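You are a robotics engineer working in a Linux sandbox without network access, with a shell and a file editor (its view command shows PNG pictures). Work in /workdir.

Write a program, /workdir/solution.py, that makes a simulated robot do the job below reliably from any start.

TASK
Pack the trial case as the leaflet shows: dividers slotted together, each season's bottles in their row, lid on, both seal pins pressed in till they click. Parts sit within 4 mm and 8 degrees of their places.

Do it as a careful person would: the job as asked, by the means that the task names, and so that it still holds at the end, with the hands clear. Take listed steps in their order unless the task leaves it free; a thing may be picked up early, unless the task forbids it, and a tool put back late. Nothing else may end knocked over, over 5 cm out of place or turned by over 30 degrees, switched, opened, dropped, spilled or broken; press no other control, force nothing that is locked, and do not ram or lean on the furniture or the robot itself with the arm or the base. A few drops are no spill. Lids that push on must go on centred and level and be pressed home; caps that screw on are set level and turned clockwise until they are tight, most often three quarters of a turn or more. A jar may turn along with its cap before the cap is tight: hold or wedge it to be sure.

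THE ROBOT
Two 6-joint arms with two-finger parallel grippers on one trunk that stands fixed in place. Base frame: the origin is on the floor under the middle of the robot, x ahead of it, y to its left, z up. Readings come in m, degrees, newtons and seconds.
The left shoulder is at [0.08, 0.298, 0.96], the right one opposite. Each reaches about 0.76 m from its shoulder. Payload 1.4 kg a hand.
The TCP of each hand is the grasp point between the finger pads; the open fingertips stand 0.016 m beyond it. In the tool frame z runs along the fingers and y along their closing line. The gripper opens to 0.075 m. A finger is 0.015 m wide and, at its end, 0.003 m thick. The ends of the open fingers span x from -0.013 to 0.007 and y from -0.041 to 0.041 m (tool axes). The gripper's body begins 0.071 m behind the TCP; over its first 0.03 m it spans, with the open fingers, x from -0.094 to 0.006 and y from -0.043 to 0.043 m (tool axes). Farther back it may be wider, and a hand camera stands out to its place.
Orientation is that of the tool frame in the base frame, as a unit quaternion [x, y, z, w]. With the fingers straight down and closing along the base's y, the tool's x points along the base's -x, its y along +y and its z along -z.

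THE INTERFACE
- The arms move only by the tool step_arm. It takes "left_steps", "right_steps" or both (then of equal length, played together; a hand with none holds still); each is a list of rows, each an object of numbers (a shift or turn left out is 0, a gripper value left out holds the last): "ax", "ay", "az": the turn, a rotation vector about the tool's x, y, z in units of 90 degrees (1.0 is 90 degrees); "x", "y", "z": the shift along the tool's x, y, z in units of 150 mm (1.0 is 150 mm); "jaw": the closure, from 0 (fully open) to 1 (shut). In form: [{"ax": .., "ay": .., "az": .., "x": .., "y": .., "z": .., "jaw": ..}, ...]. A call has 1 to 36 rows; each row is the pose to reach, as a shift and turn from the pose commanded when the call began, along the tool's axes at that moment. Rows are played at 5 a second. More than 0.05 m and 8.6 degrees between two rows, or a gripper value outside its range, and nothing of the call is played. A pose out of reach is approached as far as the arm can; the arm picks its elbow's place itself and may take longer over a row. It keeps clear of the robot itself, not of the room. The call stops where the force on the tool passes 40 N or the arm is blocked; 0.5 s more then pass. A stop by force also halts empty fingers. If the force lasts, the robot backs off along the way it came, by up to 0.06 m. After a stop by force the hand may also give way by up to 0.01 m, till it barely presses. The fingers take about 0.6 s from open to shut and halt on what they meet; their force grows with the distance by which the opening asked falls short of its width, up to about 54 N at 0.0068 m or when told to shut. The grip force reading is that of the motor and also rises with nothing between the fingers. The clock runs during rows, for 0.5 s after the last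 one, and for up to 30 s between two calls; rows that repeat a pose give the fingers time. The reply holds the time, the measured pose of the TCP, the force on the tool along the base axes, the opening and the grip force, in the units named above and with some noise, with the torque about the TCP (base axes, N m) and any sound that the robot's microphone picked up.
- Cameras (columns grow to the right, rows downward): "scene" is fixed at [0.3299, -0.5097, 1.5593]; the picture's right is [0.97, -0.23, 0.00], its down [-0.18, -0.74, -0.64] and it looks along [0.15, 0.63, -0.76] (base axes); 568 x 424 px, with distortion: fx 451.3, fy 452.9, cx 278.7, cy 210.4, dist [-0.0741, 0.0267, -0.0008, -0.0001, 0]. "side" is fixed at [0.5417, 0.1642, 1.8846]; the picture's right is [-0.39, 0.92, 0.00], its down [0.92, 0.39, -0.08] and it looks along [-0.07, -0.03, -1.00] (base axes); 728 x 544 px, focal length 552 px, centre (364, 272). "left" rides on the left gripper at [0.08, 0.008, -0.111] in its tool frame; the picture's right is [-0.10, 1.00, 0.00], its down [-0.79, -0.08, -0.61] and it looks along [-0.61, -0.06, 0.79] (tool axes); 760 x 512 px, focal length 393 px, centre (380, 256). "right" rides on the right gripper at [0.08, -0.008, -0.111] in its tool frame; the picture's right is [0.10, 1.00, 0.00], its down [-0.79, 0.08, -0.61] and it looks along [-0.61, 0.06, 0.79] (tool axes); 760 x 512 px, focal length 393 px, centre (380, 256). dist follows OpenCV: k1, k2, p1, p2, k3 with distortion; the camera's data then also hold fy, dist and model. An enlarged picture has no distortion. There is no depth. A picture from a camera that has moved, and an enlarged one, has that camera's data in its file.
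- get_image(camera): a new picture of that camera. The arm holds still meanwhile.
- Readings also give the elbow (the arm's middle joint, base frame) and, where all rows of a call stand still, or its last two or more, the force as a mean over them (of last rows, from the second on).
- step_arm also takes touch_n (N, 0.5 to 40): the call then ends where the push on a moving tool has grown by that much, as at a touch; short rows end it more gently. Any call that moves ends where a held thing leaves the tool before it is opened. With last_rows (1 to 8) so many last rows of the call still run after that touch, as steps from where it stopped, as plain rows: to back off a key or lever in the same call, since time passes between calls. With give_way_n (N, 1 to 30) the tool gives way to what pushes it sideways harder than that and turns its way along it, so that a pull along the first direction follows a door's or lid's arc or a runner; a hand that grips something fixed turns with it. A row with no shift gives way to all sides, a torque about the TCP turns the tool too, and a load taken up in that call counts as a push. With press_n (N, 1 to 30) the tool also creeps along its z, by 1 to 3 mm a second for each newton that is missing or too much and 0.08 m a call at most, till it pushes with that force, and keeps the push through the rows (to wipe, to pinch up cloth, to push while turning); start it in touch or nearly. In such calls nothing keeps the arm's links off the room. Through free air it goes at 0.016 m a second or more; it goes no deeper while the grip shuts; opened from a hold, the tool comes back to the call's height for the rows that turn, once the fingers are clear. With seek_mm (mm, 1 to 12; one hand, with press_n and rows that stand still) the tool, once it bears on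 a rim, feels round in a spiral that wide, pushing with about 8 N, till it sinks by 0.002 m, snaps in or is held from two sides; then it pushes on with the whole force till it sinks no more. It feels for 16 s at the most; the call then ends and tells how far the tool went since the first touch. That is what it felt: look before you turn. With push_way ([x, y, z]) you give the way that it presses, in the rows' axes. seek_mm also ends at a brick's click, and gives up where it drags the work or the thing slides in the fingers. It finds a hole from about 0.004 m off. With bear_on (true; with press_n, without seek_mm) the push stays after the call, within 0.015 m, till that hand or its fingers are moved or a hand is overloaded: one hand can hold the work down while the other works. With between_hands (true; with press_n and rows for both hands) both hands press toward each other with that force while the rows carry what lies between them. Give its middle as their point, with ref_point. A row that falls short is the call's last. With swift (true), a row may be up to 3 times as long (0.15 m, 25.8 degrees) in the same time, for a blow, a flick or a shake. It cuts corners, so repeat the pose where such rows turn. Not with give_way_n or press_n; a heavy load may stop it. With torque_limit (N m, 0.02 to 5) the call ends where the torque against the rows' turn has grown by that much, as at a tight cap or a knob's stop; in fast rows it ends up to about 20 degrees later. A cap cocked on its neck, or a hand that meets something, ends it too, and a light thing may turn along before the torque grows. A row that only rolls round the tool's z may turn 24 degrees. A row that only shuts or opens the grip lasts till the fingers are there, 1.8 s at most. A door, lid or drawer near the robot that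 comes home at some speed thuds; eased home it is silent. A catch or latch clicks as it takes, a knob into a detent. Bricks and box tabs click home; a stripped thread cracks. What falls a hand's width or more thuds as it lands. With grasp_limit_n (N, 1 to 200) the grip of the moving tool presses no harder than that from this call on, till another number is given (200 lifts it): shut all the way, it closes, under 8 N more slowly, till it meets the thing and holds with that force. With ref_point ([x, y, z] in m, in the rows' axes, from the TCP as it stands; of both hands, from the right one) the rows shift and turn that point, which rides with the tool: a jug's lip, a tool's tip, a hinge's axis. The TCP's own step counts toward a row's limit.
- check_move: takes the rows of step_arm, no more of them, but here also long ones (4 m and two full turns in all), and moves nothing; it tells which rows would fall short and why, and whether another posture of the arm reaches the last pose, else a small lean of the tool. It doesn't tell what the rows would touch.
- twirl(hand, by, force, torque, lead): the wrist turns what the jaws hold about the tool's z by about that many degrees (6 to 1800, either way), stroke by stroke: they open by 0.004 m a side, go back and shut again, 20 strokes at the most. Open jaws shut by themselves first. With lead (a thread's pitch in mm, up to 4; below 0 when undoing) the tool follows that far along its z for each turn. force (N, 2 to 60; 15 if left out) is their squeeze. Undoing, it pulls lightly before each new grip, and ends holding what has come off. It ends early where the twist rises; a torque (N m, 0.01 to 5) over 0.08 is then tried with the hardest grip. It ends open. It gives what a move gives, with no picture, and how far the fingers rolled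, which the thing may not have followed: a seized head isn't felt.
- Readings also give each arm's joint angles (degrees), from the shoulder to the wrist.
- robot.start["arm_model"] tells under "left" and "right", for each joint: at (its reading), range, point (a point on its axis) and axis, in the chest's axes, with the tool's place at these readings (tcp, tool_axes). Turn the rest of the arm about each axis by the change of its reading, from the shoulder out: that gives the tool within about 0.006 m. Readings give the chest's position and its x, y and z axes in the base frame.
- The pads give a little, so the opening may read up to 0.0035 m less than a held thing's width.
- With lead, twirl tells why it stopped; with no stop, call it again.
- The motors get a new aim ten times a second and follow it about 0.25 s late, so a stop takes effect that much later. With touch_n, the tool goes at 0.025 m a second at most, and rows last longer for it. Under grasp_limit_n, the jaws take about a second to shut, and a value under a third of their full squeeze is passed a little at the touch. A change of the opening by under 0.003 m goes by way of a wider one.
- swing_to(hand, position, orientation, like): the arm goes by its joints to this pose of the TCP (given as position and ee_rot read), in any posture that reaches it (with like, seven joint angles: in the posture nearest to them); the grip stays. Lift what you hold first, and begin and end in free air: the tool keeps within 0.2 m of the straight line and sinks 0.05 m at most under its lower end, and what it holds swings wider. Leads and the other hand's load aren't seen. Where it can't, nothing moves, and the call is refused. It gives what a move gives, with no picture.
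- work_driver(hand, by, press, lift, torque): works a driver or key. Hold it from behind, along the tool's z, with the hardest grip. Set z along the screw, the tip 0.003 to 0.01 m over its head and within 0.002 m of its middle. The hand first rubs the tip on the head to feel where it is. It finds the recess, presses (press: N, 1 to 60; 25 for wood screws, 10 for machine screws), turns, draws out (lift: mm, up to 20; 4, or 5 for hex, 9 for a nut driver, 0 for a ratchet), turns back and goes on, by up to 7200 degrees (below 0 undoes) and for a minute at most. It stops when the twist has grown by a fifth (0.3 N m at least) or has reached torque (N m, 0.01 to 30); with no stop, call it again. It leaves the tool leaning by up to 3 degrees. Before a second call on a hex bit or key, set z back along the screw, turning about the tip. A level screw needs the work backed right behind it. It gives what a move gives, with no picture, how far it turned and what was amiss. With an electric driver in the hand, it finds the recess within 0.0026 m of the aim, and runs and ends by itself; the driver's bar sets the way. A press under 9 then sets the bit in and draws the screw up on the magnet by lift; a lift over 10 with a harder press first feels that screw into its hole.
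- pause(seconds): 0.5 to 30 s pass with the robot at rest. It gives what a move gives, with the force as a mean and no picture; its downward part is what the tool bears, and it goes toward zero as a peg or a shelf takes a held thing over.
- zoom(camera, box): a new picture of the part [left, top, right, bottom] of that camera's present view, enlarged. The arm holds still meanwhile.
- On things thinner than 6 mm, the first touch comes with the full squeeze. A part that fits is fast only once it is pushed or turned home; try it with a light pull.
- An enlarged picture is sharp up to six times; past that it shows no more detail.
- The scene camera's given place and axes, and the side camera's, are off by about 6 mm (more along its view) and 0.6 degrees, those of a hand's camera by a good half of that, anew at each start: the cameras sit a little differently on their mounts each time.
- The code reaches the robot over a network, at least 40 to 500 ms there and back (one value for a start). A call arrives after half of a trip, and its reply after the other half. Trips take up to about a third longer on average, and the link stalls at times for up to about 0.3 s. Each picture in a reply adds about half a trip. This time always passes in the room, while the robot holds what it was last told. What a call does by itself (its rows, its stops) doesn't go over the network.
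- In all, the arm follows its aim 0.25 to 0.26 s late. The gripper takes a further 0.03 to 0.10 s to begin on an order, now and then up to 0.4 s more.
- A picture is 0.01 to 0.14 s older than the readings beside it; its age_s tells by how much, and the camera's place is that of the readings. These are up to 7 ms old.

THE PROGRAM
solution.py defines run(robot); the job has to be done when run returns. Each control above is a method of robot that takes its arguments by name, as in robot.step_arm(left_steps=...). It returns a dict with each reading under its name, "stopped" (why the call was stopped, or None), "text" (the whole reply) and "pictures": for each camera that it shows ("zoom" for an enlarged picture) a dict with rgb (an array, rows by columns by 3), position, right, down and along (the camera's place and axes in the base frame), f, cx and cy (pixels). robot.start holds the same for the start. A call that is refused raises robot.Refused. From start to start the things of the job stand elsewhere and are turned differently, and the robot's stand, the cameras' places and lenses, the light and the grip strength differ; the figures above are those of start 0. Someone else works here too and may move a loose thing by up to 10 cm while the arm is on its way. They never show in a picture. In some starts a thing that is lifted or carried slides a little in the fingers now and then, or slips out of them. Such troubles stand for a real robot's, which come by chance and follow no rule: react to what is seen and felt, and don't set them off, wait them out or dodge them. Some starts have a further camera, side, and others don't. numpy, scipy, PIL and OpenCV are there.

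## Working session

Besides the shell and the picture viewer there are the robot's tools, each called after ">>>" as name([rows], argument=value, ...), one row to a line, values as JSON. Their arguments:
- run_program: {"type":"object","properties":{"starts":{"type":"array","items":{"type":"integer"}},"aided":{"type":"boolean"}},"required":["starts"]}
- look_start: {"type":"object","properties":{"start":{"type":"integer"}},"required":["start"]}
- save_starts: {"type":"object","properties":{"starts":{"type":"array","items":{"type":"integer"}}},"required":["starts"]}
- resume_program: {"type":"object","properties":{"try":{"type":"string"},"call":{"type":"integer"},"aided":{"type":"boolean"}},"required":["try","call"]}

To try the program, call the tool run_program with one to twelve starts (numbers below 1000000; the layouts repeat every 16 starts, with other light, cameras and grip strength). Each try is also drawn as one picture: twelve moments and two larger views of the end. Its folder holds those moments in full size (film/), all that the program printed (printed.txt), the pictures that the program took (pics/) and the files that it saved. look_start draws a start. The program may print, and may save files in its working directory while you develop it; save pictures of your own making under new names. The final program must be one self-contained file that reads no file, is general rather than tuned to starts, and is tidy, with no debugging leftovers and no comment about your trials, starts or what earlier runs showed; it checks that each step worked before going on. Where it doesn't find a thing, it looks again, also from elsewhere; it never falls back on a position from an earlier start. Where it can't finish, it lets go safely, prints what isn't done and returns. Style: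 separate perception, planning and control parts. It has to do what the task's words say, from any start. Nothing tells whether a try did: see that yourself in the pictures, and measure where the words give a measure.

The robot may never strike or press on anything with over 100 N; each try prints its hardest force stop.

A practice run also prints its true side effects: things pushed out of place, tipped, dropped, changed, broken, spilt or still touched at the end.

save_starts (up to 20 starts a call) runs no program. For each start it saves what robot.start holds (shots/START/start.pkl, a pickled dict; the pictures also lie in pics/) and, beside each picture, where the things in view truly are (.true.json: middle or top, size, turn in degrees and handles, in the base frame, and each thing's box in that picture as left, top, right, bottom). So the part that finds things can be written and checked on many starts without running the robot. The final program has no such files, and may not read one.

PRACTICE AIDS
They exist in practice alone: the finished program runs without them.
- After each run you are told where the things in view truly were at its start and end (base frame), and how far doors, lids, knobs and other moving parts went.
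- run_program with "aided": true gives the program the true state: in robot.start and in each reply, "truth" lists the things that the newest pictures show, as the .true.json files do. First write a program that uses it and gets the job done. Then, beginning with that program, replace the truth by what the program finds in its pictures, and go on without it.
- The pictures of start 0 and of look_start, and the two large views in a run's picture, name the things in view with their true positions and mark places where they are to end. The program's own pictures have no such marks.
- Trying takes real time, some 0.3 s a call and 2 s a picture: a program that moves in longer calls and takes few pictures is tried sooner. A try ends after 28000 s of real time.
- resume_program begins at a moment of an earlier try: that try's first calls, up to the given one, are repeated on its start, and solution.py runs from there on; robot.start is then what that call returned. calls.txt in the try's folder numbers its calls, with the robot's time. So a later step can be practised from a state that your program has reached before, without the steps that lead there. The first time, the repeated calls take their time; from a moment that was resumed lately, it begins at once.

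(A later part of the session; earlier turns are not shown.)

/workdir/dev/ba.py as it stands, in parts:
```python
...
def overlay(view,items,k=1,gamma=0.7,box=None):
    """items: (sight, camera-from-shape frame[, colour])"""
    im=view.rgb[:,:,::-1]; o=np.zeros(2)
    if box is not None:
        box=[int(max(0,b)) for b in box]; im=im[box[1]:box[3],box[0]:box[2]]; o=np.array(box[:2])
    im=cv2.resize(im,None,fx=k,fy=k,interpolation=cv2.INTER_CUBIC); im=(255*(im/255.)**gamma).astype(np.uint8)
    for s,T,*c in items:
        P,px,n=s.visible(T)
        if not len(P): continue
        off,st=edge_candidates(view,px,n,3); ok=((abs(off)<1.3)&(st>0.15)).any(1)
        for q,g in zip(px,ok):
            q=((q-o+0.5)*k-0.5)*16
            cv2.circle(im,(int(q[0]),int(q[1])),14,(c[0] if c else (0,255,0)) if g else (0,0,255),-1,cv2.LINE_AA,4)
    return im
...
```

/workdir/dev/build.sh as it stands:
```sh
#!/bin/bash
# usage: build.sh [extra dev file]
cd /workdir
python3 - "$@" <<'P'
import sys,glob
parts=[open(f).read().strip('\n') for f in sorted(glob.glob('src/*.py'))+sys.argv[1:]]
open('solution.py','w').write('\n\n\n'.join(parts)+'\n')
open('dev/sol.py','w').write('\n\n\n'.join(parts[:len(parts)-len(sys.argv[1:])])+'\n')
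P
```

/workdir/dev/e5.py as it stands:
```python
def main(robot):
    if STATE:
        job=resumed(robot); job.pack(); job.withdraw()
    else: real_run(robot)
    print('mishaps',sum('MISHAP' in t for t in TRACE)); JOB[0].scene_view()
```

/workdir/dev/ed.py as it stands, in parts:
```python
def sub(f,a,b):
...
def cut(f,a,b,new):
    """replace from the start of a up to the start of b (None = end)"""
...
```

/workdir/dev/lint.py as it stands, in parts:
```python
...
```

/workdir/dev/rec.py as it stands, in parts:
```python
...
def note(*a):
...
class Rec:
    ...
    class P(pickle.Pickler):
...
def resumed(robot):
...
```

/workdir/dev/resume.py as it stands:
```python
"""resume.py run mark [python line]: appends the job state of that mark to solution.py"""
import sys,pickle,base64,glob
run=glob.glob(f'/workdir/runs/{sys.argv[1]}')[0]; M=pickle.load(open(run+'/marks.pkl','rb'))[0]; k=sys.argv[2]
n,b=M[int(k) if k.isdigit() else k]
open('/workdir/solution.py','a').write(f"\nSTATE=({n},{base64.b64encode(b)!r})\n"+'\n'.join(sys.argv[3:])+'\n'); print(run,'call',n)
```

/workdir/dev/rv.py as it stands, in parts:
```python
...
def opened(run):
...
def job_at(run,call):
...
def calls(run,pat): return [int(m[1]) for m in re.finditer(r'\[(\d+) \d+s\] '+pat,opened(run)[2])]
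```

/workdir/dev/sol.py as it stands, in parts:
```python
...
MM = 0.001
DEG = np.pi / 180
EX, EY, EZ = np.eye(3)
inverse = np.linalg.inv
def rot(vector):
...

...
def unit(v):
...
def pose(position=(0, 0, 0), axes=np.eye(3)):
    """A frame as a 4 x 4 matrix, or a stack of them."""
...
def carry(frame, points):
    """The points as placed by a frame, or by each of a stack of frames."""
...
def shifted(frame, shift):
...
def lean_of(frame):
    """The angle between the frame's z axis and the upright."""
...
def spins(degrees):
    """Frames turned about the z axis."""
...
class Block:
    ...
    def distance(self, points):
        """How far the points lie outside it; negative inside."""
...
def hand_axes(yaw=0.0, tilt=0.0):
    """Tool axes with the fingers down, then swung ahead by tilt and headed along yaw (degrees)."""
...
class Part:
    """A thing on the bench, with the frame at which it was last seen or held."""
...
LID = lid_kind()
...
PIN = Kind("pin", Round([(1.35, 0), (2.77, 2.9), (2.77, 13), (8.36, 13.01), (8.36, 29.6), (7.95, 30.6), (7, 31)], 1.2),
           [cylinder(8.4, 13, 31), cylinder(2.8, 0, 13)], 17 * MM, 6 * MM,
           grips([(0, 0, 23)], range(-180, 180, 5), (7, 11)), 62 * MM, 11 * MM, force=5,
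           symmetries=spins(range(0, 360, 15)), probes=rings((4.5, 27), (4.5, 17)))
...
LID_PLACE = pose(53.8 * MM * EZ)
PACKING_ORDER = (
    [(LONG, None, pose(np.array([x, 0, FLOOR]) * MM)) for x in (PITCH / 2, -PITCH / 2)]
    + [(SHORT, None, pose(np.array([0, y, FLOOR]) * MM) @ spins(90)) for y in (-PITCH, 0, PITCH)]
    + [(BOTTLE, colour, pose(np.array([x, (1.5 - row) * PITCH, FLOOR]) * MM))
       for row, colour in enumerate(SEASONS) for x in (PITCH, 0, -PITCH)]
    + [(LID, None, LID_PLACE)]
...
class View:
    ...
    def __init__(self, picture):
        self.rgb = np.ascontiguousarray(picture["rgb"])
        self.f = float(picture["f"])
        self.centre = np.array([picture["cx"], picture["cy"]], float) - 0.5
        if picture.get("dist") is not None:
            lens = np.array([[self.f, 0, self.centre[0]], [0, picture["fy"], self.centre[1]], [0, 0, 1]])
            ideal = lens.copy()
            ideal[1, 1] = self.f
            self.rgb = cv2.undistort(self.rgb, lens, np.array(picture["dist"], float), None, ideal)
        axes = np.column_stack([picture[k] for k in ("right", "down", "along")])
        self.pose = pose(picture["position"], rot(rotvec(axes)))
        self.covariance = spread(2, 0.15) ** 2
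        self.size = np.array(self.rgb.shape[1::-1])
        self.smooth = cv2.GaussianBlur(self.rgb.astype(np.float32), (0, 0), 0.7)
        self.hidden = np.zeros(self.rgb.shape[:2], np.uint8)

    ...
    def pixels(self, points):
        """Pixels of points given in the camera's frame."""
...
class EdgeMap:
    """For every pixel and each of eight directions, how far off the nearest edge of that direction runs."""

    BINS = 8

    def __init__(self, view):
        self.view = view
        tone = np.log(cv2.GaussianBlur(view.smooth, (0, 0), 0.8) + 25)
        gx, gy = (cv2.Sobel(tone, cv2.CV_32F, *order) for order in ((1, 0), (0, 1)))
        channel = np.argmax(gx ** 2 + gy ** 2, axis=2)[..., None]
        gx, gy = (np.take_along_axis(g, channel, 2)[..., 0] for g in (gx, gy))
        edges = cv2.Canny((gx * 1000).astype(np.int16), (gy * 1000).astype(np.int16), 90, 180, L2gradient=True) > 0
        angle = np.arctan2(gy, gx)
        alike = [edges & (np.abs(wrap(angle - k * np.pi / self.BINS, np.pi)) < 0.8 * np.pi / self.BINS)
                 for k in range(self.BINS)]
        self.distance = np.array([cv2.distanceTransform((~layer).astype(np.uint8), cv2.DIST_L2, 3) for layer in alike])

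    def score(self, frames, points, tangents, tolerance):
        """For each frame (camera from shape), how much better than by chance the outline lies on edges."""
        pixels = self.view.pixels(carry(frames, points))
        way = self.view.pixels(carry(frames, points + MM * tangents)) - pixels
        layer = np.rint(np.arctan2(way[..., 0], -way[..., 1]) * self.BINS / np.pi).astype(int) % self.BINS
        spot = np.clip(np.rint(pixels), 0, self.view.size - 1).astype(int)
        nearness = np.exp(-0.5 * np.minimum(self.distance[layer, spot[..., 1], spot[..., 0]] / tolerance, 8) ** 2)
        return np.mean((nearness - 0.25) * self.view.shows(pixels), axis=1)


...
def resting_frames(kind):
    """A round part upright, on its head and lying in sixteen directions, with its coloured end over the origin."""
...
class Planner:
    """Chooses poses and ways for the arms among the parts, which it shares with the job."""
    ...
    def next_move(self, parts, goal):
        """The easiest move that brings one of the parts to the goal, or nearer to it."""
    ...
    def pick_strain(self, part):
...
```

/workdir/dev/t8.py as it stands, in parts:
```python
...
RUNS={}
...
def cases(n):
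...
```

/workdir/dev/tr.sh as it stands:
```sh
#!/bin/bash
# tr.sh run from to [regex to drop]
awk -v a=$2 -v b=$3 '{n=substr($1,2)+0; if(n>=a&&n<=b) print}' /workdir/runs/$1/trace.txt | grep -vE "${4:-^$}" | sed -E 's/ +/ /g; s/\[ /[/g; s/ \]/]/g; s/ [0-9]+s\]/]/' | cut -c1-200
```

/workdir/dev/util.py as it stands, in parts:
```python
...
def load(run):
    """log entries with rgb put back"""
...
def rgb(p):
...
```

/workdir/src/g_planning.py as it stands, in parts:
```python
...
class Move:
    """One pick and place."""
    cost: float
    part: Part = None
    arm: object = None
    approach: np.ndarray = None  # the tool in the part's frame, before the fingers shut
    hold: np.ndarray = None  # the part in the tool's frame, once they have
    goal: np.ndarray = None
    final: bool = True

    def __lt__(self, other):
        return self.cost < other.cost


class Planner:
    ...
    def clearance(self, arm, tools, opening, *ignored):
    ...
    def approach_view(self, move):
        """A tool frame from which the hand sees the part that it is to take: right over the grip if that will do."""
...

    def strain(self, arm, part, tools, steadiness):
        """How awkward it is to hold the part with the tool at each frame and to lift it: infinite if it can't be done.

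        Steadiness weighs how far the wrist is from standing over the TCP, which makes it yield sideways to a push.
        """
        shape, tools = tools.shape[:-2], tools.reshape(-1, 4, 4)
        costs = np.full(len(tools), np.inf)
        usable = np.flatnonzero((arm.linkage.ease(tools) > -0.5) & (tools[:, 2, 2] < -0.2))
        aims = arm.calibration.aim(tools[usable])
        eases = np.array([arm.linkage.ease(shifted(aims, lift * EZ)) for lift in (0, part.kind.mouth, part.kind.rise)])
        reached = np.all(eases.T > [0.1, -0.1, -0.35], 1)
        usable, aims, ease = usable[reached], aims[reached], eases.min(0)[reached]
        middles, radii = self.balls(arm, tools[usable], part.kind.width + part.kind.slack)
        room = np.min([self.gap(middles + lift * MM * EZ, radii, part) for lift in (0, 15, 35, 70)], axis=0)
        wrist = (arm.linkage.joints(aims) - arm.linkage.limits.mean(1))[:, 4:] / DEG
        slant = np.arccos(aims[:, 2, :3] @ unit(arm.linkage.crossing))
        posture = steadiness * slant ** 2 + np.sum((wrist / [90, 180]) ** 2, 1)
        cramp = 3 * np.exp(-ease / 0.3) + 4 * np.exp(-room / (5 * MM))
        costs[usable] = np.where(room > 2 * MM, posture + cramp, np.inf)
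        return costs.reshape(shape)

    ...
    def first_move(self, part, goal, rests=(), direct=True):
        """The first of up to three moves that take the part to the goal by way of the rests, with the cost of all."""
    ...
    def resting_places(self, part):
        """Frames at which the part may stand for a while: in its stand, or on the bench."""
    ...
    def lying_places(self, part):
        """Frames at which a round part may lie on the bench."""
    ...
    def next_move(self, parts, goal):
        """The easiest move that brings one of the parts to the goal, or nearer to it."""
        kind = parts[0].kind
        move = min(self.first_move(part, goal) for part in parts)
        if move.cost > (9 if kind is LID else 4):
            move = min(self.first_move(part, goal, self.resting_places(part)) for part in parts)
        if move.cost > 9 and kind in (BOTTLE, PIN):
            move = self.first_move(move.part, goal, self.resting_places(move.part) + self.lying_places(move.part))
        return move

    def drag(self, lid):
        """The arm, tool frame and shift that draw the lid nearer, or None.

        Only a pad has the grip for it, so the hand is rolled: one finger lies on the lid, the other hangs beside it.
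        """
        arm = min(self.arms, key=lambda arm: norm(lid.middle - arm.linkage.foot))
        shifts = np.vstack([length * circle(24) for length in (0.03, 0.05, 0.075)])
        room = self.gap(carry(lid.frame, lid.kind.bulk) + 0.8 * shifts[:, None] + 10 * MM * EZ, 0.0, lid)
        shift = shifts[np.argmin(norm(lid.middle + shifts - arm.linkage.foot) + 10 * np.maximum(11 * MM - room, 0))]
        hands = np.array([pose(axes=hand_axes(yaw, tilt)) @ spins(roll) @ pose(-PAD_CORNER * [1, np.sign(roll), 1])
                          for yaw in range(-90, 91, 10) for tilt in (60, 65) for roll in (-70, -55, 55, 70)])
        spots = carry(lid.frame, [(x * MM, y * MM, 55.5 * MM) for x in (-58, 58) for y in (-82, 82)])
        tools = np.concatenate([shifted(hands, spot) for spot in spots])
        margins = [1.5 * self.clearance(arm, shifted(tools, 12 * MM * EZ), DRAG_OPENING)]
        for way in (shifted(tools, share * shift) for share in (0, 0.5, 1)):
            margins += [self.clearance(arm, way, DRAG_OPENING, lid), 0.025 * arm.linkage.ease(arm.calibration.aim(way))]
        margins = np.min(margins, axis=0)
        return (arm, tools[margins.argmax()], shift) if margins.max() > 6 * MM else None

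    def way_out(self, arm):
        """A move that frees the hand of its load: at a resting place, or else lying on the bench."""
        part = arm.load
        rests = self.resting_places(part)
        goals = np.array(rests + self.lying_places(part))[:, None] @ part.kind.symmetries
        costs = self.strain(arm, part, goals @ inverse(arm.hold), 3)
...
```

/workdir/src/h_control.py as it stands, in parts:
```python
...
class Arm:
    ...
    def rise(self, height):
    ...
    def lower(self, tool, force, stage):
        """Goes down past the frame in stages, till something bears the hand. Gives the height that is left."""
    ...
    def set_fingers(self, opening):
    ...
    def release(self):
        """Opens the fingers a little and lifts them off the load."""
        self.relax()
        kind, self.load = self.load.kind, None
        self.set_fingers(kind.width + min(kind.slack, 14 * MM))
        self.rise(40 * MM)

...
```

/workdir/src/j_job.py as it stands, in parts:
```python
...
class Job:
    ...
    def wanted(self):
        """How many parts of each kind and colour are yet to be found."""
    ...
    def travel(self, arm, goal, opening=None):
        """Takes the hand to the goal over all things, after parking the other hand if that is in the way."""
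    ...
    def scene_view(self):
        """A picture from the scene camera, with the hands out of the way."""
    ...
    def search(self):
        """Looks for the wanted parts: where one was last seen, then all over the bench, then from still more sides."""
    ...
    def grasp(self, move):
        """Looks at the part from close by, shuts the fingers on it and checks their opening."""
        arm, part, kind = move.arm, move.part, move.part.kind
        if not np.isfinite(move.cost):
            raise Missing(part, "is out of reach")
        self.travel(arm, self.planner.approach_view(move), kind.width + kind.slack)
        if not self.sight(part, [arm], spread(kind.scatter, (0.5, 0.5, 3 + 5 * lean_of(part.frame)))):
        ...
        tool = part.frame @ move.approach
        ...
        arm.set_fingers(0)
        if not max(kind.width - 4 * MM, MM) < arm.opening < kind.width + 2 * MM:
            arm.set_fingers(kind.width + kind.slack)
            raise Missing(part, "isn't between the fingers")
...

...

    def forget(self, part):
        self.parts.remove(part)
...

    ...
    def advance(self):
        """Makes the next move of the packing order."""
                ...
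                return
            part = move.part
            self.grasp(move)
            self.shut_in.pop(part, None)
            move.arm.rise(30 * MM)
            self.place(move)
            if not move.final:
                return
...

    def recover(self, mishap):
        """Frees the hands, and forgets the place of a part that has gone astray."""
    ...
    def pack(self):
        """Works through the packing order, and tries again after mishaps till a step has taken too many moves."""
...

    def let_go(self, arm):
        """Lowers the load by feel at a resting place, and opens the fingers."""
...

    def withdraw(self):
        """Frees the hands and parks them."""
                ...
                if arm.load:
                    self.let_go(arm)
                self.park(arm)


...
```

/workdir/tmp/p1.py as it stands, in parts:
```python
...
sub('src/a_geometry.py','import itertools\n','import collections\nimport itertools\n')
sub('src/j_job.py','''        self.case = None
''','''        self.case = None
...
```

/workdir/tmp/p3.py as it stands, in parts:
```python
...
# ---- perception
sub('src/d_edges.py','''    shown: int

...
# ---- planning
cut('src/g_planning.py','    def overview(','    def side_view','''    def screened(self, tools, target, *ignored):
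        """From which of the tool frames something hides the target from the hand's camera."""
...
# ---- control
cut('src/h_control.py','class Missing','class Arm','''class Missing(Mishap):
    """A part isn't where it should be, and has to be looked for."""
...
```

```bash
cd /workdir; cat dev/ed.py; sed -n 1,158p src/a_geometry.py | grep -n "def \|^class \|import" ; cat dev/replay.py dev/fake.py | head -80
```

```text
def sub(f,a,b):
    f='/workdir/'+f; s=open(f).read(); assert s.count(a)==1,(f,a,s.count(a)); open(f,'w').write(s.replace(a,b))
def cut(f,a,b,new):
    """replace from the start of a up to the start of b (None = end)"""
    f='/workdir/'+f; s=open(f).read(); assert s.count(a)==1,(f,a,s.count(a)); i=s.index(a); j=len(s) if b is None else s.index(b,i+1); open(f,'w').write(s[:i]+new+s[j:])
8:import collections
9:import contextlib
10:import itertools
11:from dataclasses import dataclass, field
13:import cv2
14:import numpy as np
15:from scipy.spatial import Delaunay
16:from scipy.spatial.transform import Rotation
28:def rot(vector):
32:def rotvec(matrix):
36:def norm(v):
40:def unit(v):
44:def wrap(angle, period=2 * np.pi):
48:def pose(position=(0, 0, 0), axes=np.eye(3)):
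55:def carry(frame, points):
61:def shifted(frame, shift):
65:def nudged(frame, twist):
70:def swung(frame, pivot, twist):
75:def twist_to(frame, goal):
80:def between(frame, goal, step, turn=7 * DEG):
87:def lean_of(frame):
92:def spread(shift, turn):
97:def twist_map(origin, frame):
103:def corners(low, high):
107:def circle(count):
112:def spins(degrees):
117:def grid(low, high, step, z):
123:class Block:
129:    def moved(self, frame):
132:    def distance(self, points):
134:        def outside(a, b):
140:    def screens(self, eye, points, margin=0.0):
151:def box(corner_a, corner_b):
156:def cylinder(radius, low, high):
"""replays a logged try against solution.py (default) or the try's own copy"""
from util import *
import types,sys
class End(BaseException): pass
class Replay:
    class Refused(Exception): pass
    def __init__(s,run,upto=10**9):
        s.log=load(run); s.i=0; s.upto=upto; s.start=s._out(s.log[0][2])
    def _out(s,d): return {**d,'pictures':{c:rgb(dict(p)) for c,p in d['pictures'].items()}}
    def __getattr__(s,n):
        def g(**k):
            s.i+=1
            if s.i>=len(s.log) or s.i>s.upto or s.log[s.i][0]!=n: raise End(f'call {s.i} {n}')
            return s._out(s.log[s.i][2])
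        return g
def module(f='/workdir/solution.py'):
    m=types.ModuleType('m'); sys.modules['m']=m; exec(compile(open(f).read(),f,'exec'),m.__dict__); return m
def survey(m,run):
    """job state and all views of a survey-only try, without its motions"""
    r=Replay(run); rec=m.Rec(r); job=m.Job(rec); job.travel=lambda *a,**k:None
    def skip():
        while r.log[r.i+1][0]=='step_arm': r.i+=1; job.arms[0].readings.update(r.log[r.i][2])
    get=r.get_image
    def g(**k): skip(); return get(**k)
    r.get_image=g
    views=job.get_ready()
    while True:
        skip(); c=r.log[r.i+1][1]['camera']
        if c=='scene': break
        views.append(job.arms[c=='right'].look())
    return job,views,job.scene_view()
"""dry run: ideal kinematic robot with frozen pictures"""
from ba import *
class Dry:
    class Refused(Exception): pass
    def __init__(s,n): s.start=shot(n); s.T={h:tool(s.start,h) for h in('left','right')}; s.w={h:.075 for h in s.T}; s.rows=0
    def step_arm(s,**k):
        for h in s.T:
            if h+'_steps' in k:
                last=np.eye(4)
                for r in k[h+'_steps']:
                    D=pose(np.array([r[a] for a in 'xyz'])*.15,rot(np.array([r['a'+a] for a in 'xyz'])*np.pi/2)); t=twist_to(last,D); last=D
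                    assert norm(t[:3])<.05 and norm(t[3:])<8.6*DEG; s.rows+=1
                    if 'jaw' in r: s.w[h]=.075*(1-r['jaw'])
                s.T[h]=s.T[h]@D
        o={'stopped':None,'text':''}
        for h in s.T: o.update({h+'_position':s.T[h][:3,3],h+'_ee_rot':Rotation.from_matrix(s.T[h][:3,:3]).as_quat(),h+'_width':s.w[h]})
        return o
    def get_image(s,camera): return s.start
if __name__=='__main__':
    for n in (1,13,0):
        r=Dry(n); job=Job(r); t=time.time()
        for a in job.arms: job.park(a)
        job.find_case()
        for a in job.arms:
            for T in job.planner.calibration_poses(a,job.case,7):
                job.travel(a,T); print(n,a.side,T[:3,3],(a.linkage.joints(T)/DEG).round(),r.rows)
            job.park(a)
        for v in job.look_around(): print(v.eye,v.pose[:3,2])
        print(r.rows,time.time()-t)
```

```bash
cd /workdir/dev; export OMP_NUM_THREADS=1; python3 - <<'E'
from ed import *
g='src/g_planning.py'; j='src/j_job.py'; h='src/h_control.py'
sub(g,'''    final: bool = True

''','''    final: bool = True
    askew: float = 0.0  # how much wider than usual the part is between the pads

''')
sub(g,'''    def strain(self, arm, part, tools, steadiness):''','''    def approach_opening(self, move):
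        """How far the fingers open for the move: wider where there is room, since the least touch topples a pin."""
        part, tool = move.part, move.part.frame @ move.approach
        openings = part.kind.width + move.askew + np.arange(part.kind.slack, max(part.kind.slack, 14 * MM) + MM, 2 * MM)
        rooms = [self.clearance(move.arm, tool[None], opening, part)[0] for opening in openings]
        return openings[np.argmax(np.minimum(rooms, 6 * MM) + 0.05 * openings)]

    def strain(self, arm, part, tools, steadiness, askew=0.0):''')
sub(g,'tools[usable], part.kind.width + part.kind.slack)','tools[usable], part.kind.width + askew + part.kind.slack)')
sub(g,'''            move = self.first_move(move.part, goal, self.resting_places(move.part) + self.lying_places(move.part))
        return move
''','''            move = self.first_move(move.part, goal, self.resting_places(move.part) + self.lying_places(move.part))
        return move

    def rough_grip(self, arm, pin, axes):
        """A move, yet without a goal, that takes a toppled pin by its head with the tool in these axes."""
        across = (carry(pin.frame, PIN.bulk) - pin.middle) @ axes[:, 1]
        tool = pose(pin.middle, axes) @ pose((2 * MM, (across.min() + across.max()) / 2, -10 * MM))
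        lengthwise = abs(pin.frame[:3, 2] @ axes[:, 1])
        askew = 14 * MM * lengthwise
        cost = self.strain(arm, pin, tool[None], 1, askew)[0] + 5 * lengthwise * (1.1 - lengthwise)
        return Move(cost, pin, arm, inverse(pin.frame) @ tool, inverse(tool) @ pin.frame, final=False, askew=askew)

    def rough_move(self, pin):
        """A move that takes a toppled pin from whichever side has room, even askew, and lays it down in the open.

        If the hand can't turn it far enough to lie flat, it may be let go at a slant from which it sinks onto its side.
        """
        rim, slants = np.array([8.4, 0, 31]) * MM, np.array([0, 30, 90])
        tipped = pose(rim, rot(np.outer(slants * DEG, EY))) @ pose(-rim)
        goals = np.array(self.lying_places(pin))[:, None, None] @ tipped @ PIN.symmetries[:, None]
        moves = [min(self.rough_grip(arm, pin, hand_axes(yaw, tilt)) for yaw in range(0, 360, 10))
                 for arm in self.arms for tilt in range(-30, 56, 5)]
        for move in moves:
            costs = self.strain(move.arm, pin, goals @ move.approach, 1, move.askew) + slants / 12
            move.cost, move.goal = move.cost + costs.min(), goals.reshape(-1, 4, 4)[costs.argmin()]
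        return min(moves)
''')
sub(j,'self.travel(arm, self.planner.approach_view(move), kind.width + kind.slack)','''opening = self.planner.approach_opening(move)
        self.travel(arm, self.planner.approach_view(move), opening)''')
sub(j,'''< arm.opening < kind.width + 2 * MM:
            arm.set_fingers(kind.width + kind.slack)''','''< arm.opening < kind.width + move.askew + 2 * MM:
            arm.set_fingers(opening)''')
sub(h,'''self.set_fingers(kind.width + min(kind.slack, 14 * MM))''','''self.set_fingers(max(kind.width, self.opening) + min(kind.slack, 14 * MM))''')
cut(j,'    def let_go(self, arm):','    def withdraw','')
sub(j,'self.let_go(arm)','self.let_go(self.planner.way_out(arm))')
sub(j,'''    def forget(self, part):''','''    def let_go(self, move):
        """Lowers the load by feel at the move's goal, and opens the fingers."""
        tool = move.goal @ inverse(move.arm.hold)
        self.travel(move.arm, shifted(tool, move.part.kind.rise * EZ))
        move.arm.lower(tool, 3, 10 * MM)
        move.arm.release()

    def lay_out(self, pin):
        """Brings a toppled pin out into the open; it has to be found again afterwards."""
        move = self.planner.rough_move(pin)
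        self.grasp(move)
        move.arm.rise(30 * MM)
        self.let_go(move)
        self.forget(pin)

    def forget(self, part):''')
E
cd ..; dev/build.sh; cd dev; cat > t9b.py <<'E'
from t8 import *
R=np.load('/workdir/tmp/cov.npy'); n=0
for r,(L,job,pin,head,a,p) in zip(R,cases(12)):
    n+=head
    if np.isinf(r[5]) or head and n%7==0:
        t=time.time(); m=job.planner.rough_move(pin)
        def d(T):
            R=T[:3,:3]; hd=np.cross(R[:,1],EZ); return f"h{np.degrees(np.arctan2(hd[1],hd[0])):.0f} t{np.degrees(np.arctan2(R[:,2]@unit(hd),-R[2,2])):.0f} r{R[2,1]/DEG:.0f}"
        print(L,*p,'HEAD' if head else round(a),round(r[5:].min(),1),'|',round(m.cost,1),*([m.arm.side[0],round(m.askew/MM),d(pin.frame@m.approach),'>',d(m.goal@m.approach),round(lean_of(m.goal)/DEG)] if np.isfinite(m.cost) else []),f'{time.time()-t:.0f}s',flush=True)
E
timeout 570 python3 t9b.py
```

```text
0 77 223 273 2.4 | 5.1 l 14 h10 t30 r0 > h-39 t0 r4 90 24s
0 114 150 84 2.7 | 5.6 l 14 h-10 t30 r0 > h-48 t0 r-2 90 21s
0 106 183 299 2.6 | 6.0 l 14 h20 t30 r0 > h-53 t0 r-4 90 27s
1 -106 65 10 inf | 7.5 l 9 h-130 t-15 r0 > h-50 t-15 r0 90 32s
1 -133 109 186 1.3 | 3.5 l 14 h90 t-0 r-0 > h-96 t0 r-0 90 25s
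1 -140 151 HEAD 0.3 | 6.2 l 0 h60 t-30 r-0 > h-90 t30 r-1 120 40s
1 154 -125 312 2.3 | 5.5 l 14 h-130 t-15 r0 > h-82 t-0 r-2 90 30s
1 183 -75 71 3.2 | 7.1 l 5 h-130 t-20 r0 > h-21 t-20 r0 90 26s
1 149 -28 152 2.5 | 5.2 l 11 h100 t0 r0 > h-52 t0 r0 90 20s
1 150 -117 132 2.4 | 5.7 l 14 h30 t30 r0 > h-56 t1 r-6 90 23s
1 214 -25 273 3.5 | 7.6 l 4 h110 t-30 r0 > h17 t-30 r0 90 27s
2 -190 71 HEAD 0.4 | 6.2 l 0 h-60 t-15 r-0 > h-44 t45 r-1 120 37s
2 -106 48 244 2.8 | inf 26s
2 -109 54 88 2.5 | 7.7 l 5 h110 t-30 r0 > h-158 t-30 r0 90 22s
3 158 147 45 2.5 | 6.3 l 14 h120 t-15 r-0 > h-60 t-0 r4 90 22s
3 112 69 7 inf | inf 27s
3 176 129 268 2.7 | 5.1 l 14 h-0 t30 r-0 > h-43 t0 r1 90 19s
3 125 78 140 3.1 | 6.8 l 5 h-20 t15 r0 > h-70 t15 r0 90 22s
3 230 194 146 4.0 | inf 23s
4 -93 155 HEAD 0.4 | 6.3 l 0 h70 t-20 r0 > h-44 t40 r-1 120 40s
4 -162 87 155 1.3 | 3.6 l 14 h60 t0 r0 > h-50 t0 r0 90 26s
```

```bash
cd /workdir/dev; export OMP_NUM_THREADS=1; grep -n "\.rgb" *.py ../src/*.py | grep -v "^sol.py" | cut -c1-150; python3 - <<'E'
from ed import *
d='src/d_edges.py'
sub(d,'''        self.rgb = np.ascontiguousarray(picture["rgb"])''','''        rgb = np.ascontiguousarray(picture["rgb"])''')
sub(d,'self.rgb = cv2.undistort(self.rgb,','rgb = cv2.undistort(rgb,')
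sub(d,'np.array(self.rgb.shape[1::-1])','np.array(rgb.shape[1::-1])')
sub(d,'cv2.GaussianBlur(self.rgb.astype','cv2.GaussianBlur(rgb.astype')
sub(d,'np.zeros(self.rgb.shape[:2]','np.zeros(rgb.shape[:2]')
sub(d,'''how far off the nearest edge of that direction runs."""''','''the distance to the nearest such edge in quarter pixels."""''')
sub(d,'''        self.distance = np.array([cv2.distanceTransform((~layer).astype(np.uint8), cv2.DIST_L2, 3) for layer in alike])
''','''        distances = (cv2.distanceTransform((~layer).astype(np.uint8), cv2.DIST_L2, 3) for layer in alike)
        self.distance = np.array([np.rint(4 * np.minimum(layer, 63)).astype(np.uint8) for layer in distances])
''')
sub(d,'np.minimum(self.distance[layer, spot[..., 1], spot[..., 0]] / tolerance, 8)','np.minimum(self.distance[layer, spot[..., 1], spot[..., 0]] / 4 / tolerance, 8)')
E
sed -i 's/view\.rgb/view.smooth.astype(np.uint8)/g' ba.py; cd ..; dev/build.sh; cd dev; python3 mem.py 030_start84 | tail -9; cat ../tmp/cov1.txt
```

```text
ba.py:7:    im=view.rgb[:,:,::-1]; o=np.zeros(2)
../src/d_edges.py:10:        self.rgb = np.ascontiguousarray(picture["rgb"])
../src/d_edges.py:17:            self.rgb = cv2.undistort(self.rgb, lens, np.array(picture["dist"], float), None, ideal)
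../src/d_edges.py:21:        self.size = np.array(self.rgb.shape[1::-1])
../src/d_edges.py:22:        self.smooth = cv2.GaussianBlur(self.rgb.astype(np.float32), (0, 0), 0.7)
../src/d_edges.py:23:        self.hidden = np.zeros(self.rgb.shape[:2], np.uint8)
find_by_outline (233, 297) 7
find_by_outline (228, 297) 2
find_by_outline (223, 321) 14
find_by_colour (234, 321) 24
shut_in (234, 321) 2
24
next_move (153, 321) 2
next_move (153, 321) 0
next_move (153, 321) 6
0 77 223 273 2.4 | 5.4 l 15 h5 t30 r0 > h-43 t0 r1 90 9s
0 114 150 84 2.7 | 5.9 l 15 h-5 t30 r0 > h-44 t0 r1 90 10s
0 106 183 299 2.6 | 6.5 l 15 h20 t30 r0 > h-53 t0 r-4 90 13s
1 -106 65 10 inf | 7.2 l 12 h-125 t-15 r0 > h-45 t-15 r0 90 15s
1 -133 109 186 1.3 | 4.0 l 15 h90 t-0 r-0 > h-96 t0 r-0 90 13s
1 154 -125 312 2.3 | 5.4 l 15 h-135 t-15 r0 > h-87 t-0 r-1 90 15s
1 183 -75 71 3.2 | 6.9 l 10 h105 t-15 r0 > h-56 t-15 r0 90 16s
1 149 -28 152 2.5 | 5.5 l 13 h100 t0 r0 > h-52 t0 r0 90 15s
1 150 -117 132 2.4 | 5.6 l 15 h-135 t-15 r0 > h-87 t-0 r-1 90 14s
1 214 -25 273 3.5 | 7.7 l 5 h110 t-30 r0 > h17 t-30 r0 90 15s
1 125 4 HEAD 1.3 | 6.8 l 0 h85 t-20 r0 > h-90 t40 r-1 120 25s
```

```bash
cd /workdir/dev; export OMP_NUM_THREADS=1; python3 - <<'E'
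from ed import *
sub('src/d_edges.py','np.minimum(self.distance[layer, spot[..., 1], spot[..., 0]] / 4 / tolerance, 8)','(self.distance[layer, spot[..., 1], spot[..., 0]] / 4 / tolerance)')
sub('src/j_job.py','''            part = move.part
            self.grasp(move)
''','''            part = move.part
            if kind is PIN and not np.isfinite(move.cost):
                self.lay_out(part)
                return
            self.grasp(move)
''')
E
cd ..; grep -E "MARK|PICK|MISHAP" runs/030_start83/trace.txt | sed -n '40,50p' | cut -c1-120;  grep -E "MARK|PICK|MISHAP" runs/030_start92/trace.txt | sed -n '40,50p' | cut -c1-120
cat > dev/e10.py <<'E'
STATE=None; TESTS=[]
def main(robot):
    job=resumed(robot); old=Planner.rough_grips
    def pin():
        if job.wanted(): job.search()
        p=next(p for p in job.parts if p.kind is PIN and not p.packed); note('PIN',rel(pose(p.middle))[:3],p.frame[:3,2]); return p
    pin(); job.advance()
    for phi,tilt in TESTS:
        p=pin()
        def forced(s,arm,pin,yaw):
            ms=old(s,arm,pin,yaw); a=np.degrees(np.arcsin(min(1,abs(pin.frame[:3,2]@hand_axes(yaw,0)[:,1]))))
            for m,t in zip(ms,range(-35,56,5)): m.cost+=abs(a-phi)+0.5*abs(t-tilt)
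            return ms
        Planner.rough_grips=forced; note('TEST',phi,tilt)
        try: job.lay_out(p)
        except Mishap as m: job.recover(m)
    Planner.rough_grips=old; pin()
    job.pack(); job.withdraw(); print('mishaps',sum('MISHAP' in t for t in TRACE)); job.scene_view()
E
cat tmp/cov1.txt | tail -n +12 | cut -c1-70
```

```text
[527 1130s] MARK 19
[527 1130s] MARK 20
[534 1153s] PICK pin orange left 1.91 [154.  125.8   0. ] h-15 t30 -> [  0.  122.5  47.5] h-75 t30 
[567 1206s] PICK pin orange left 1.47 [  0.4 123.5  51.1] h90 t-0 -> [  0.  122.5  47.5] h75 t0 
[582 1237s] MARK 21
[582 1237s] PICK pin orange left inf [-194.2  134.7   31. ] h-90 t0 -> [  -0.  -122.5   47.5] h90 t-180 
[582 1237s] MISHAP the pin is out of reach
[582 1237s] MARK 22
[582 1237s] MARK 23
[590 1294s] PICK pin orange left inf [-194.7  135.2   31. ] h-90 t0 -> [  -0.  -122.5   47.5] h90 t-180 
[590 1294s] MISHAP the pin is out of reach
[504 968s] MARK 19
[504 968s] MARK 20
[510 987s] PICK pin orange left 4.83 [ 152.2 -112.5    0. ] h-75 t50 -> [  0.  122.5  47.5] h-31 t50 
[547 1064s] PICK pin orange left 1.43 [ -1.9 123.5  50.9] h89 t1 -> [  0.  122.5  47.5] h74 t0 
[563 1092s] MARK 21
[563 1092s] PICK pin orange left inf [155.1 -69.9   8.4] h-72 t90 -> [   0.  -122.5   47.5] h89 t-180 
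[563 1092s] MISHAP the pin is out of reach
[563 1092s] MARK 22
[563 1092s] MARK 23
[568 1138s] PICK pin orange left inf [154.9 -70.2   8.4] h-72 t90 -> [   0.  -122.5   47.5] h89 t-180 
[568 1138s] MISHAP the pin is out of reach
```

```bash
cd /workdir; dev/build.sh dev/rec.py dev/e10.py && python3 dev/resume.py 030_start83 21 'TESTS=[(20,-20),(35,15),(50,-15),(65,0),(90,30),(45,30),(75,-15)]'
```

```text
/workdir/runs/030_start83 call 582
```

>>> resume_program(try="030_start83", call=582)

```text
start 83: the program ran to its end; ended at 1929 s after 273 calls; force stops 0; side effects: none; picture: runs/032_start83/film.png
truly, at the start (base frame, m): long divider middle [0.443, 0.44, 0.774], turned -90.0 degrees; long divider middle [0.479, 0.44, 0.774], turned -90.0 degrees; short divider middle [0.335, 0.44, 0.774], turned -90.0 degrees; short divider middle [0.371, 0.44, 0.774], turned -90.0 degrees; short divider middle [0.407, 0.44, 0.774], turned -90.0 degrees; spring feed bottle middle [0.6, -0.199, 0.789], turned 170.0 degrees; spring feed bottle middle [0.393, -0.183, 0.789], turned -64.0 degrees; spring feed bottle middle [0.49, -0.177, 0.789], turned 179.0 degrees; summer feed bottle middle [0.281, -0.255, 0.789], turned -155.0 degrees; summer feed bottle middle [0.356, -0.27, 0.789], turned 87.0 degrees; summer feed bottle middle [0.378, -0.053, 0.789], turned -120.0 degrees; autumn feed bottle middle [0.291, 0.109, 0.789], turned 160.0 degrees; autumn feed bottle middle [0.468, -0.065, 0.789], turned -53.0 degrees; autumn feed bottle middle [0.618, 0.158, 0.789], turned -170.0 degrees; winter feed bottle middle [0.301, 0.026, 0.789], turned 89.0 degrees; winter feed bottle middle [0.603, -0.003, 0.789], turned -150.0 degrees
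truly, at the end (base frame, m): long divider middle [0.504, 0.15, 0.772], turned 90.0 degrees; long divider middle [0.458, 0.15, 0.772], turned 90.0 degrees; short divider middle [0.481, 0.104, 0.772], turned -180.0 degrees; short divider middle [0.481, 0.15, 0.772], turned -180.0 degrees; short divider middle [0.481, 0.196, 0.772], turned 180.0 degrees; spring feed bottle middle [0.436, 0.22, 0.793], turned -145.0 degrees; spring feed bottle middle [0.527, 0.218, 0.793], turned -19.0 degrees; spring feed bottle middle [0.482, 0.218, 0.793], turned -166.0 degrees; summer feed bottle middle [0.483, 0.173, 0.793], turned -35.0 degrees; summer feed bottle middle [0.436, 0.175, 0.793], turned 101.0 degrees; summer feed bottle middle [0.528, 0.172, 0.793], turned -134.0 degrees; autumn feed bottle middle [0.527, 0.126, 0.793], turned 146.0 degrees; autumn feed bottle middle [0.482, 0.126, 0.793], turned -68.0 degrees; autumn feed bottle middle [0.433, 0.126, 0.793], turned -110.0 degrees; winter feed bottle middle [0.528, 0.079, 0.793], turned 89.0 degrees; winter feed bottle middle [0.437, 0.083, 0.793], turned -135.0 degrees
mishaps 0
```

```bash
cd /workdir; cat tmp/cov1.txt | tail -n +12 | cut -c1-70;  dev/tr.sh $(ls runs | tail -1) 0 9999 ' go |cam |fit |rock|MARK|colour|press' | cut -c1-130
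```

```text
2 -106 48 244 2.8 | inf 14s
2 -109 54 88 2.5 | 7.8 l 6 h110 t-35 r0 > h-158 t-35 r0 90 13s
3 158 147 45 2.5 | 6.8 l 15 h120 t-15 r-0 > h-60 t-0 r4 90 14s
3 112 69 7 inf | inf 13s
3 176 129 268 2.7 | 5.6 l 15 h-0 t30 r-0 > h-43 t0 r1 90 15s
3 125 78 140 3.1 | 6.9 l 4 h-25 t15 r0 > h-75 t15 r0 90 14s
3 230 194 146 4.0 | inf 15s
4 -162 87 155 1.3 | 4.1 l 15 h60 t0 r0 > h-50 t0 r0 90 16s
4 -138 89 172 1.4 | 4.1 l 15 h-95 t0 r0 > h-42 t0 r0 90 16s
5 -202 -37 HEAD 0.3 | 6.2 l 0 h-90 t-20 r0 > h-45 t40 r-0 120 31s
5 -105 -43 317 inf | 8.1 r 9 h170 t-10 r0 > h123 t-10 r0 90 13s
5 -109 -5 57 inf | inf 15s
6 -143 7 300 inf | inf 15s
6 -132 42 72 inf | inf 10s
6 -170 35 118 inf | inf 10s
7 269 60 168 inf | inf 9s
7 231 99 356 inf | inf 15s
7 109 62 185 2.8 | 5.2 l 2 h0 t5 r0 > h-50 t5 r0 90 15s
7 135 95 56 2.0 | 5.1 l 15 h-30 t15 r0 > h-41 t0 r1 90 16s
7 138 58 230 2.1 | 5.4 l 15 h-30 t20 r0 > h-36 t5 r2 90 14s
7 170 8 86 3.4 | 6.9 l 8 h115 t-15 r0 > h-61 t-15 r0 90 13s
7 -18 -200 HEAD 0.4 | 6.5 l 0 h-130 t-25 r0 > h-90 t35 r-1 120 31s
9 -173 110 HEAD 0.3 | 6.3 l 0 h25 t-15 r-0 > h-44 t45 r-2 120 24s
10 -51 130 207 2.0 | 4.8 l 15 h115 t-15 r0 > h-47 t-0 r1 90 11s
10 -108 -47 138 2.8 | 6.9 r 10 h175 t-5 r0 > h37 t-5 r0 90 15s
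11 -123 90 HEAD 0.7 | 6.4 l 0 h70 t-35 r0 > h-44 t25 r-2 120 21s
11 -67 206 HEAD 0.3 | 6.4 l 0 h40 t-10 r-0 > h-44 t50 r-2 120 30s
12 168 -110 309 5.3 | inf 15s
12 138 -81 150 inf | 9.3 l 14 h95 t-35 r0 > h35 t-35 r0 90 14s
12 109 -76 68 inf | inf 15s
12 176 -68 23 4.9 | inf 17s
12 160 -171 79 3.4 | inf 12s
12 163 -92 256 inf | inf 12s
12 124 -120 80 4.3 | 9.7 l 3 h90 t-35 r0 > h10 t-35 r0 90 12s
12 179 -79 247 inf | inf 10s
12 165 24 25 3.1 | 6.5 l 15 h110 t-20 r0 > h-49 t-5 r1 90 15s
12 170 -103 112 inf | inf 13s
12 187 -41 HEAD 1.6 | 8.3 l 0 h-55 t40 r0 > h-1 t-20 r-2 120 29s
12 189 -103 166 inf | inf 14s
12 122 -18 HEAD inf | inf 29s
12 173 -113 HEAD 1.8 | 10.1 l 0 h-60 t40 r0 > h-2 t-20 r-4 120 26s
12 185 -139 HEAD 1.7 | inf 19s
12 180 -61 HEAD 1.5 | 8.8 l 0 h-60 t40 r0 > h0 t-20 r0 120 20s
12 130 -107 HEAD 1.5 | 8.9 r 0 h55 t40 r0 > h43 t-20 r-3 120 20s
12 110 -96 197 inf | inf 13s
13 21 223 147 1.9 | 5.1 l 15 h-110 t0 r-0 > h58 t-0 r0 90 14s
13 42 134 HEAD 3.2 | 7.0 l 0 h95 t-30 r0 > h-45 t30 r-1 120 22s
14 9 -251 108 2.1 | 5.3 r 15 h20 t20 r0 > h47 t5 r1 90 13s
14 81 -336 116 2.5 | 5.7 r 15 h20 t30 r0 > h85 t0 r-3 90 10s
15 -112 37 89 2.3 | 5.4 l 15 h-0 t30 r0 > h-90 t0 r0 90 9s
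15 -172 99 HEAD 0.4 | 6.2 l 0 h35 t-10 r0 > h-44 t50 r-1 120 22s
[582] PIN [-194.2 134.7 9.] [0. 0. -1.]
[582] PICK pin orange left 6.23 [-194.2 134.7 31.] h15 t-10 -> [-186.9 -225.4 22.8] h-90 t50 ASIDE
[586] SIGHT grasp pin [-195.5 133.8 33.9 -0.2 179.9 -0.3]
[589] fingers 0.0 15.7 54.3
[598] LOWER 2.22 push 3.8
[600] fingers 23.0 22.7 0.1
[608] PIN [-187.7 -241.2 8.4] [-0. -1. 0.]
[608] TEST 20 -20
[608] PICK pin orange right 5.9 [-187.7 -219.2 8.4] h110 t-20 -> [-186.9 -217. 8.4] h110 t-20 ASIDE
[611] SIGHT grasp pin [-187.4 -220.3 10.1 69.1 69.5 -69.]
[617] fingers 0.0 15.9 54.3
[626] LOWER 0.0 push 3.6
[628] fingers 23.0 22.7 0.0
[637] PIN [-188. -234. 8.4] [0.3 -0.9 0.]
[637] TEST 35 15
[637] PICK pin orange right 6.87 [-195.2 -213.2 8.4] h75 t15 -> [-187. -137. 8.4] h56 t15 ASIDE
[640] SIGHT grasp pin [-194.4 -211.4 9. 55.7 77.2 -55.4]
[643] fingers 0.0 21.6 53.8
[652] LOWER -0.14 push 4.1
[654] fingers 27.6 27.5 0.1
[663] PIN [-188.8 -160. 8.4] [-0. -1. 0.]
[663] TEST 50 -15
[663] PICK pin orange left 5.7 [-188.8 -138. 8.4] h-40 t-15 -> [-202.5 -143.5 8.4] h5 t-15 ASIDE
[667] SIGHT grasp pin [-190.3 -138.4 12.1 69.4 69.2 -69.4]
[670] fingers 0.0 21.9 54.5
[679] LOWER 2.48 push 4.1
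[681] fingers 27.9 27.8 0.0
[689] PIN [-187.2 -152.3 8.4] [0.8 -0.6 0.]
[689] TEST 65 0
[689] PICK pin orange left 4.92 [-205. -139.5 8.4] h-100 t-0 -> [-209. -159.1 8.4] h-64 t-0 ASIDE
[693] SIGHT grasp pin [-205.1 -140.8 10.9 28.2 86.8 -28.2]
[700] fingers 0.0 29.7 54.6
[709] LOWER 1.31 push 4.9
[711] fingers 36.0 35.9 0.0
[719] PIN [-186.3 -156.1 8.4] [1. -0.1 0.]
[719] TEST 90 30
[719] PICK pin orange left 6.55 [-208.2 -154.7 8.4] h-95 t30 -> [-202.5 -174.6 8.4] h-46 t0 ASIDE
[723] SIGHT grasp pin [-207.7 -156.7 11.2 1.2 90.5 -1.2]
[726] fingers 0.0 30.0 54.2
[735] LOWER 3.24 push 5.2
[737] fingers 36.0 35.9 0.0
[745] PIN [-185.2 -157.5 8.4] [0.7 0.7 0.]
[745] TEST 45 30
[745] PICK pin orange right 8.08 [-200.5 -173.2 8.4] h90 t30 -> [-202.5 -174.6 8.4] h89 t30 ASIDE
[748] SIGHT grasp pin [-200.6 -172.5 8.8 -35.4 84.9 35.4]
[751] fingers 0.0 21.6 54.0
[760] LOWER 0.48 push 5.6
[762] fingers 27.6 27.5 0.1
[771] PIN [-190.4 -161.8 8.4] [0.6 0.8 0.]
[771] TEST 75 -15
[771] PICK pin orange left 7.28 [-203.7 -179.3 8.4] h-20 t-15 -> [-209. -159.1 8.4] h-73 t-1 ASIDE
[775] SIGHT grasp pin [-204.3 -179.7 12.7 -41.3 82.7 41.4]
[778] fingers 0.0 30.2 54.2
[787] LOWER 2.48 push 3.7
[789] fingers 36.2 36.2 0.0
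[797] PIN [-186.3 -160.2 8.4] [1. 0.1 0.]
[797] PICK pin orange left 7.4 [-208.2 -162.2 8.4] h5 t-20 -> [-0. -122.5 47.5] h30 t70 
[801] SIGHT grasp pin [-208.6 -162.4 12.5 -4.1 90.1 4.]
[804] fingers 0.0 15.7 53.9
[811] SIGHT measure_hold pin [0.2 -122.6 116.6 -0.8 0.2 -59.9]
[823] LOWER 2.03 push 5.2
[828] SIGHT measure_hold pin [0.8 -122.6 51. 0.8 -1.6 -60.1]
[830] fingers 23.0 22.7 0.0
[835] SIGHT place pin [0. -122.5 50.9 0.6 -1.2 -59.9]
[835] PICK pin orange right 2.63 [0. -122.5 50.9] h75 t35 -> [-0. -122.5 47.5] h60 t35 
[839] SIGHT grasp pin [0.2 -123.2 51.7 0.7 -1.3 -59.9]
[844] fingers 0.0 15.4 54.4
[848] SOUND snap
[850] fingers 23.0 23.5 0.1
[853] SIGHT seal pin [0.1 -123.2 45.3 -0.3 -0.4 -14.9]
[855] real 784.02 cpu 222.32
```

```bash
cd /workdir; dev/build.sh; cd dev; export OMP_NUM_THREADS=1; cat > t9c.py <<'E'
from t8 import *
for L,run in sorted(RUNS.items()):
    job=job_at(run,60); opened.cache_clear(); P=job.planner
    lid = Part(LID, job.case.frame @ LID_PLACE)
    later = Planner(P.arms, [part for part in P.parts if part.kind.grips is None] + [lid])
    print(L,*[f"{((p.frame-job.case.frame)[:2,3]/MM).round().astype(int)} {P.pick_strain(p):.1f}/{later.pick_strain(p):.1f}" for p in job.parts if p.kind is PIN],flush=True)
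job=job_at(RUNS[12],60); P=job.planner; pins=[p for p in job.parts if p.kind is PIN]; pin=pins[0]; job.parts.remove(pins[1])
for r in np.load('/workdir/tmp/cov.npy'):
    if r[0]==12:
        pin.frame=pose(job.case.frame[:3,3]+np.r_[r[1:3]*MM,0])@spins(r[4])@resting_frames(PIN)[1 if r[3] else 2]
        s=P.pick_strain(pin); print(r[1:6],round(s,1),'' if np.isfinite(s) else round(P.rough_move(pin).cost,1),flush=True)
E
python3 t9c.py
```

```text
0 [-162  175] 0.1/0.1 [ -4 166] 0.5/0.6
1 [-142   89] 0.2/0.2 [135 -45] 0.2/1.0
2 [-139   79] 0.2/0.2 [-190   -1] 0.3/0.3
3 [-187  203] 0.2/0.1 [154 126] 0.3/0.4
4 [-111  144] 0.1/0.2 [-119   78] 0.3/0.6
5 [-162  -62] 1.3/1.2 [ -69 -370] 0.1/0.1
6 [-133  111] 0.2/0.2 [115  12] 2.8/inf
7 [158  67] 0.2/0.4 [ -73 -168] 0.2/0.1
8 [-137  121] 0.1/0.1 [-107  169] 0.1/0.1
9 [-114  140] 0.1/0.2 [-146  146] 1.5/1.3
10 [-130  114] 0.1/0.2 [-120  -66] 0.4/0.5
11 [-112  109] 0.2/0.3 [-145  183] 0.2/0.1
12 [154 -72] 2.2/1.5 [ 151 -114] 0.9/0.9
13 [-31 173] 0.5/0.1 [-180   89] 0.1/0.1
14 [  14 -300] 0.4/0.2 [-108  -73] 0.2/0.4
15 [-154   86] 0.1/0.1 [-151  191] 0.3/0.1
[160.  -50.    1.  126.    4.6] inf inf
[ 168. -110.    0.  309.   inf] inf inf
[138. -81.   0. 150.  inf] inf 7.0
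[109. -76.   0.  68.  inf] inf 7.8
[176. -68.   0.  23.  inf] inf inf
[ 160. -171.    0.   79.   inf] inf inf
[ 162.  -175.     1.    48.     5.7] inf inf
[ 109.  -109.     0.    61.     3.8] inf 6.0
[163. -92.   0. 256.  inf] inf inf
[ 124. -120.    0.   80.   inf] 5.8 
[179. -79.   0. 247.  inf] inf inf
[165.  24.   0.  25.  inf] inf 7.2
[ 170. -103.    0.  112.   inf] inf inf
[187. -41.   1. 188.  inf] inf inf
[ 189. -103.    0.  166.   inf] 4.1 
[122. -18.   1.   3.  inf] inf inf
[ 173. -113.    1.  260.   inf] 5.1 
[ 135.  -208.     0.   250.     4.2] inf inf
[ 185. -139.    1.  336.   inf] inf inf
[180. -61.   1.  45.  inf] inf inf
[ 130. -107.    1.  298.   inf] 3.0 
[156.  -62.    0.  100.    4.1] inf inf
[151.  -76.    0.  277.    4.5] inf inf
[110. -96.   0. 197.  inf] inf 7.5
```

```bash
cd /workdir/dev; export OMP_NUM_THREADS=1; python3 - <<'E'
from t8 import *
for L in 12,0,1,7:
    run=RUNS[L]; c=[c for c in calls(run,'PICK pin') if c>200][0]; job=job_at(run,c); P=job.planner
    for p in job.parts:
        if p.kind is PIN:
            goal=job.case.frame@PACKING_ORDER[-2][2]; m=P.next_move([p],goal); o=P.approach_opening(m); p.frame=goal
            print(L,round(m.cost,1),o/MM,P.approach_opening(P.first_move(p,goal))/MM); p.frame=pose()
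job=job_at(RUNS[0],60); P=job.planner
for i in 0,3,6,-3:
    k,c,pl=PACKING_ORDER[i]; m=P.next_move([q for q in job.parts if q.kind is k and q.colour==c],job.case.frame@pl); print(k.name,P.approach_opening(m)/MM)
E
cd ..; python3 dev/lint.py; dev/build.sh dev/rec.py dev/e5.py; cat dev/sum.sh
```

```text
12 4.2 31.0 31.0
12 4.5 31.0 31.0
0 1.5 31.0 31.0
0 2.0 31.0 31.0
1 1.1 31.0 31.0
1 2.0 31.0 31.0
7 2.3 31.0 31.0
7 1.1 31.0 31.0
long divider 17.0
short divider 17.0
bottle 39.00000000000001
lid 75.00000000000001
once: ['run', '__lt__']
no doc: ['run', '__init__', '__init__', '__init__', '__init__', '__init__', '__init__', '__init__', 'park', 'room']
#!/bin/bash
for d in /workdir/runs/$1; do echo "== $(basename $d) $(grep -c 'LOWER [4-9]\.\|LOWER [1-9][0-9]' $d/trace.txt) catches, $(grep -c 'SIGHT.*NO$' $d/trace.txt) no-sights, $(grep -c 'SOUND.*snap' $d/trace.txt) snaps"; grep -E "MISHAP|STOP|SLID|SOUND|Error" $d/trace.txt | grep -v "SOUND snap\|held thing left" | sed -E 's/ +/ /g; s/ [0-9]+s\]/]/' | cut -c1-130; done
```

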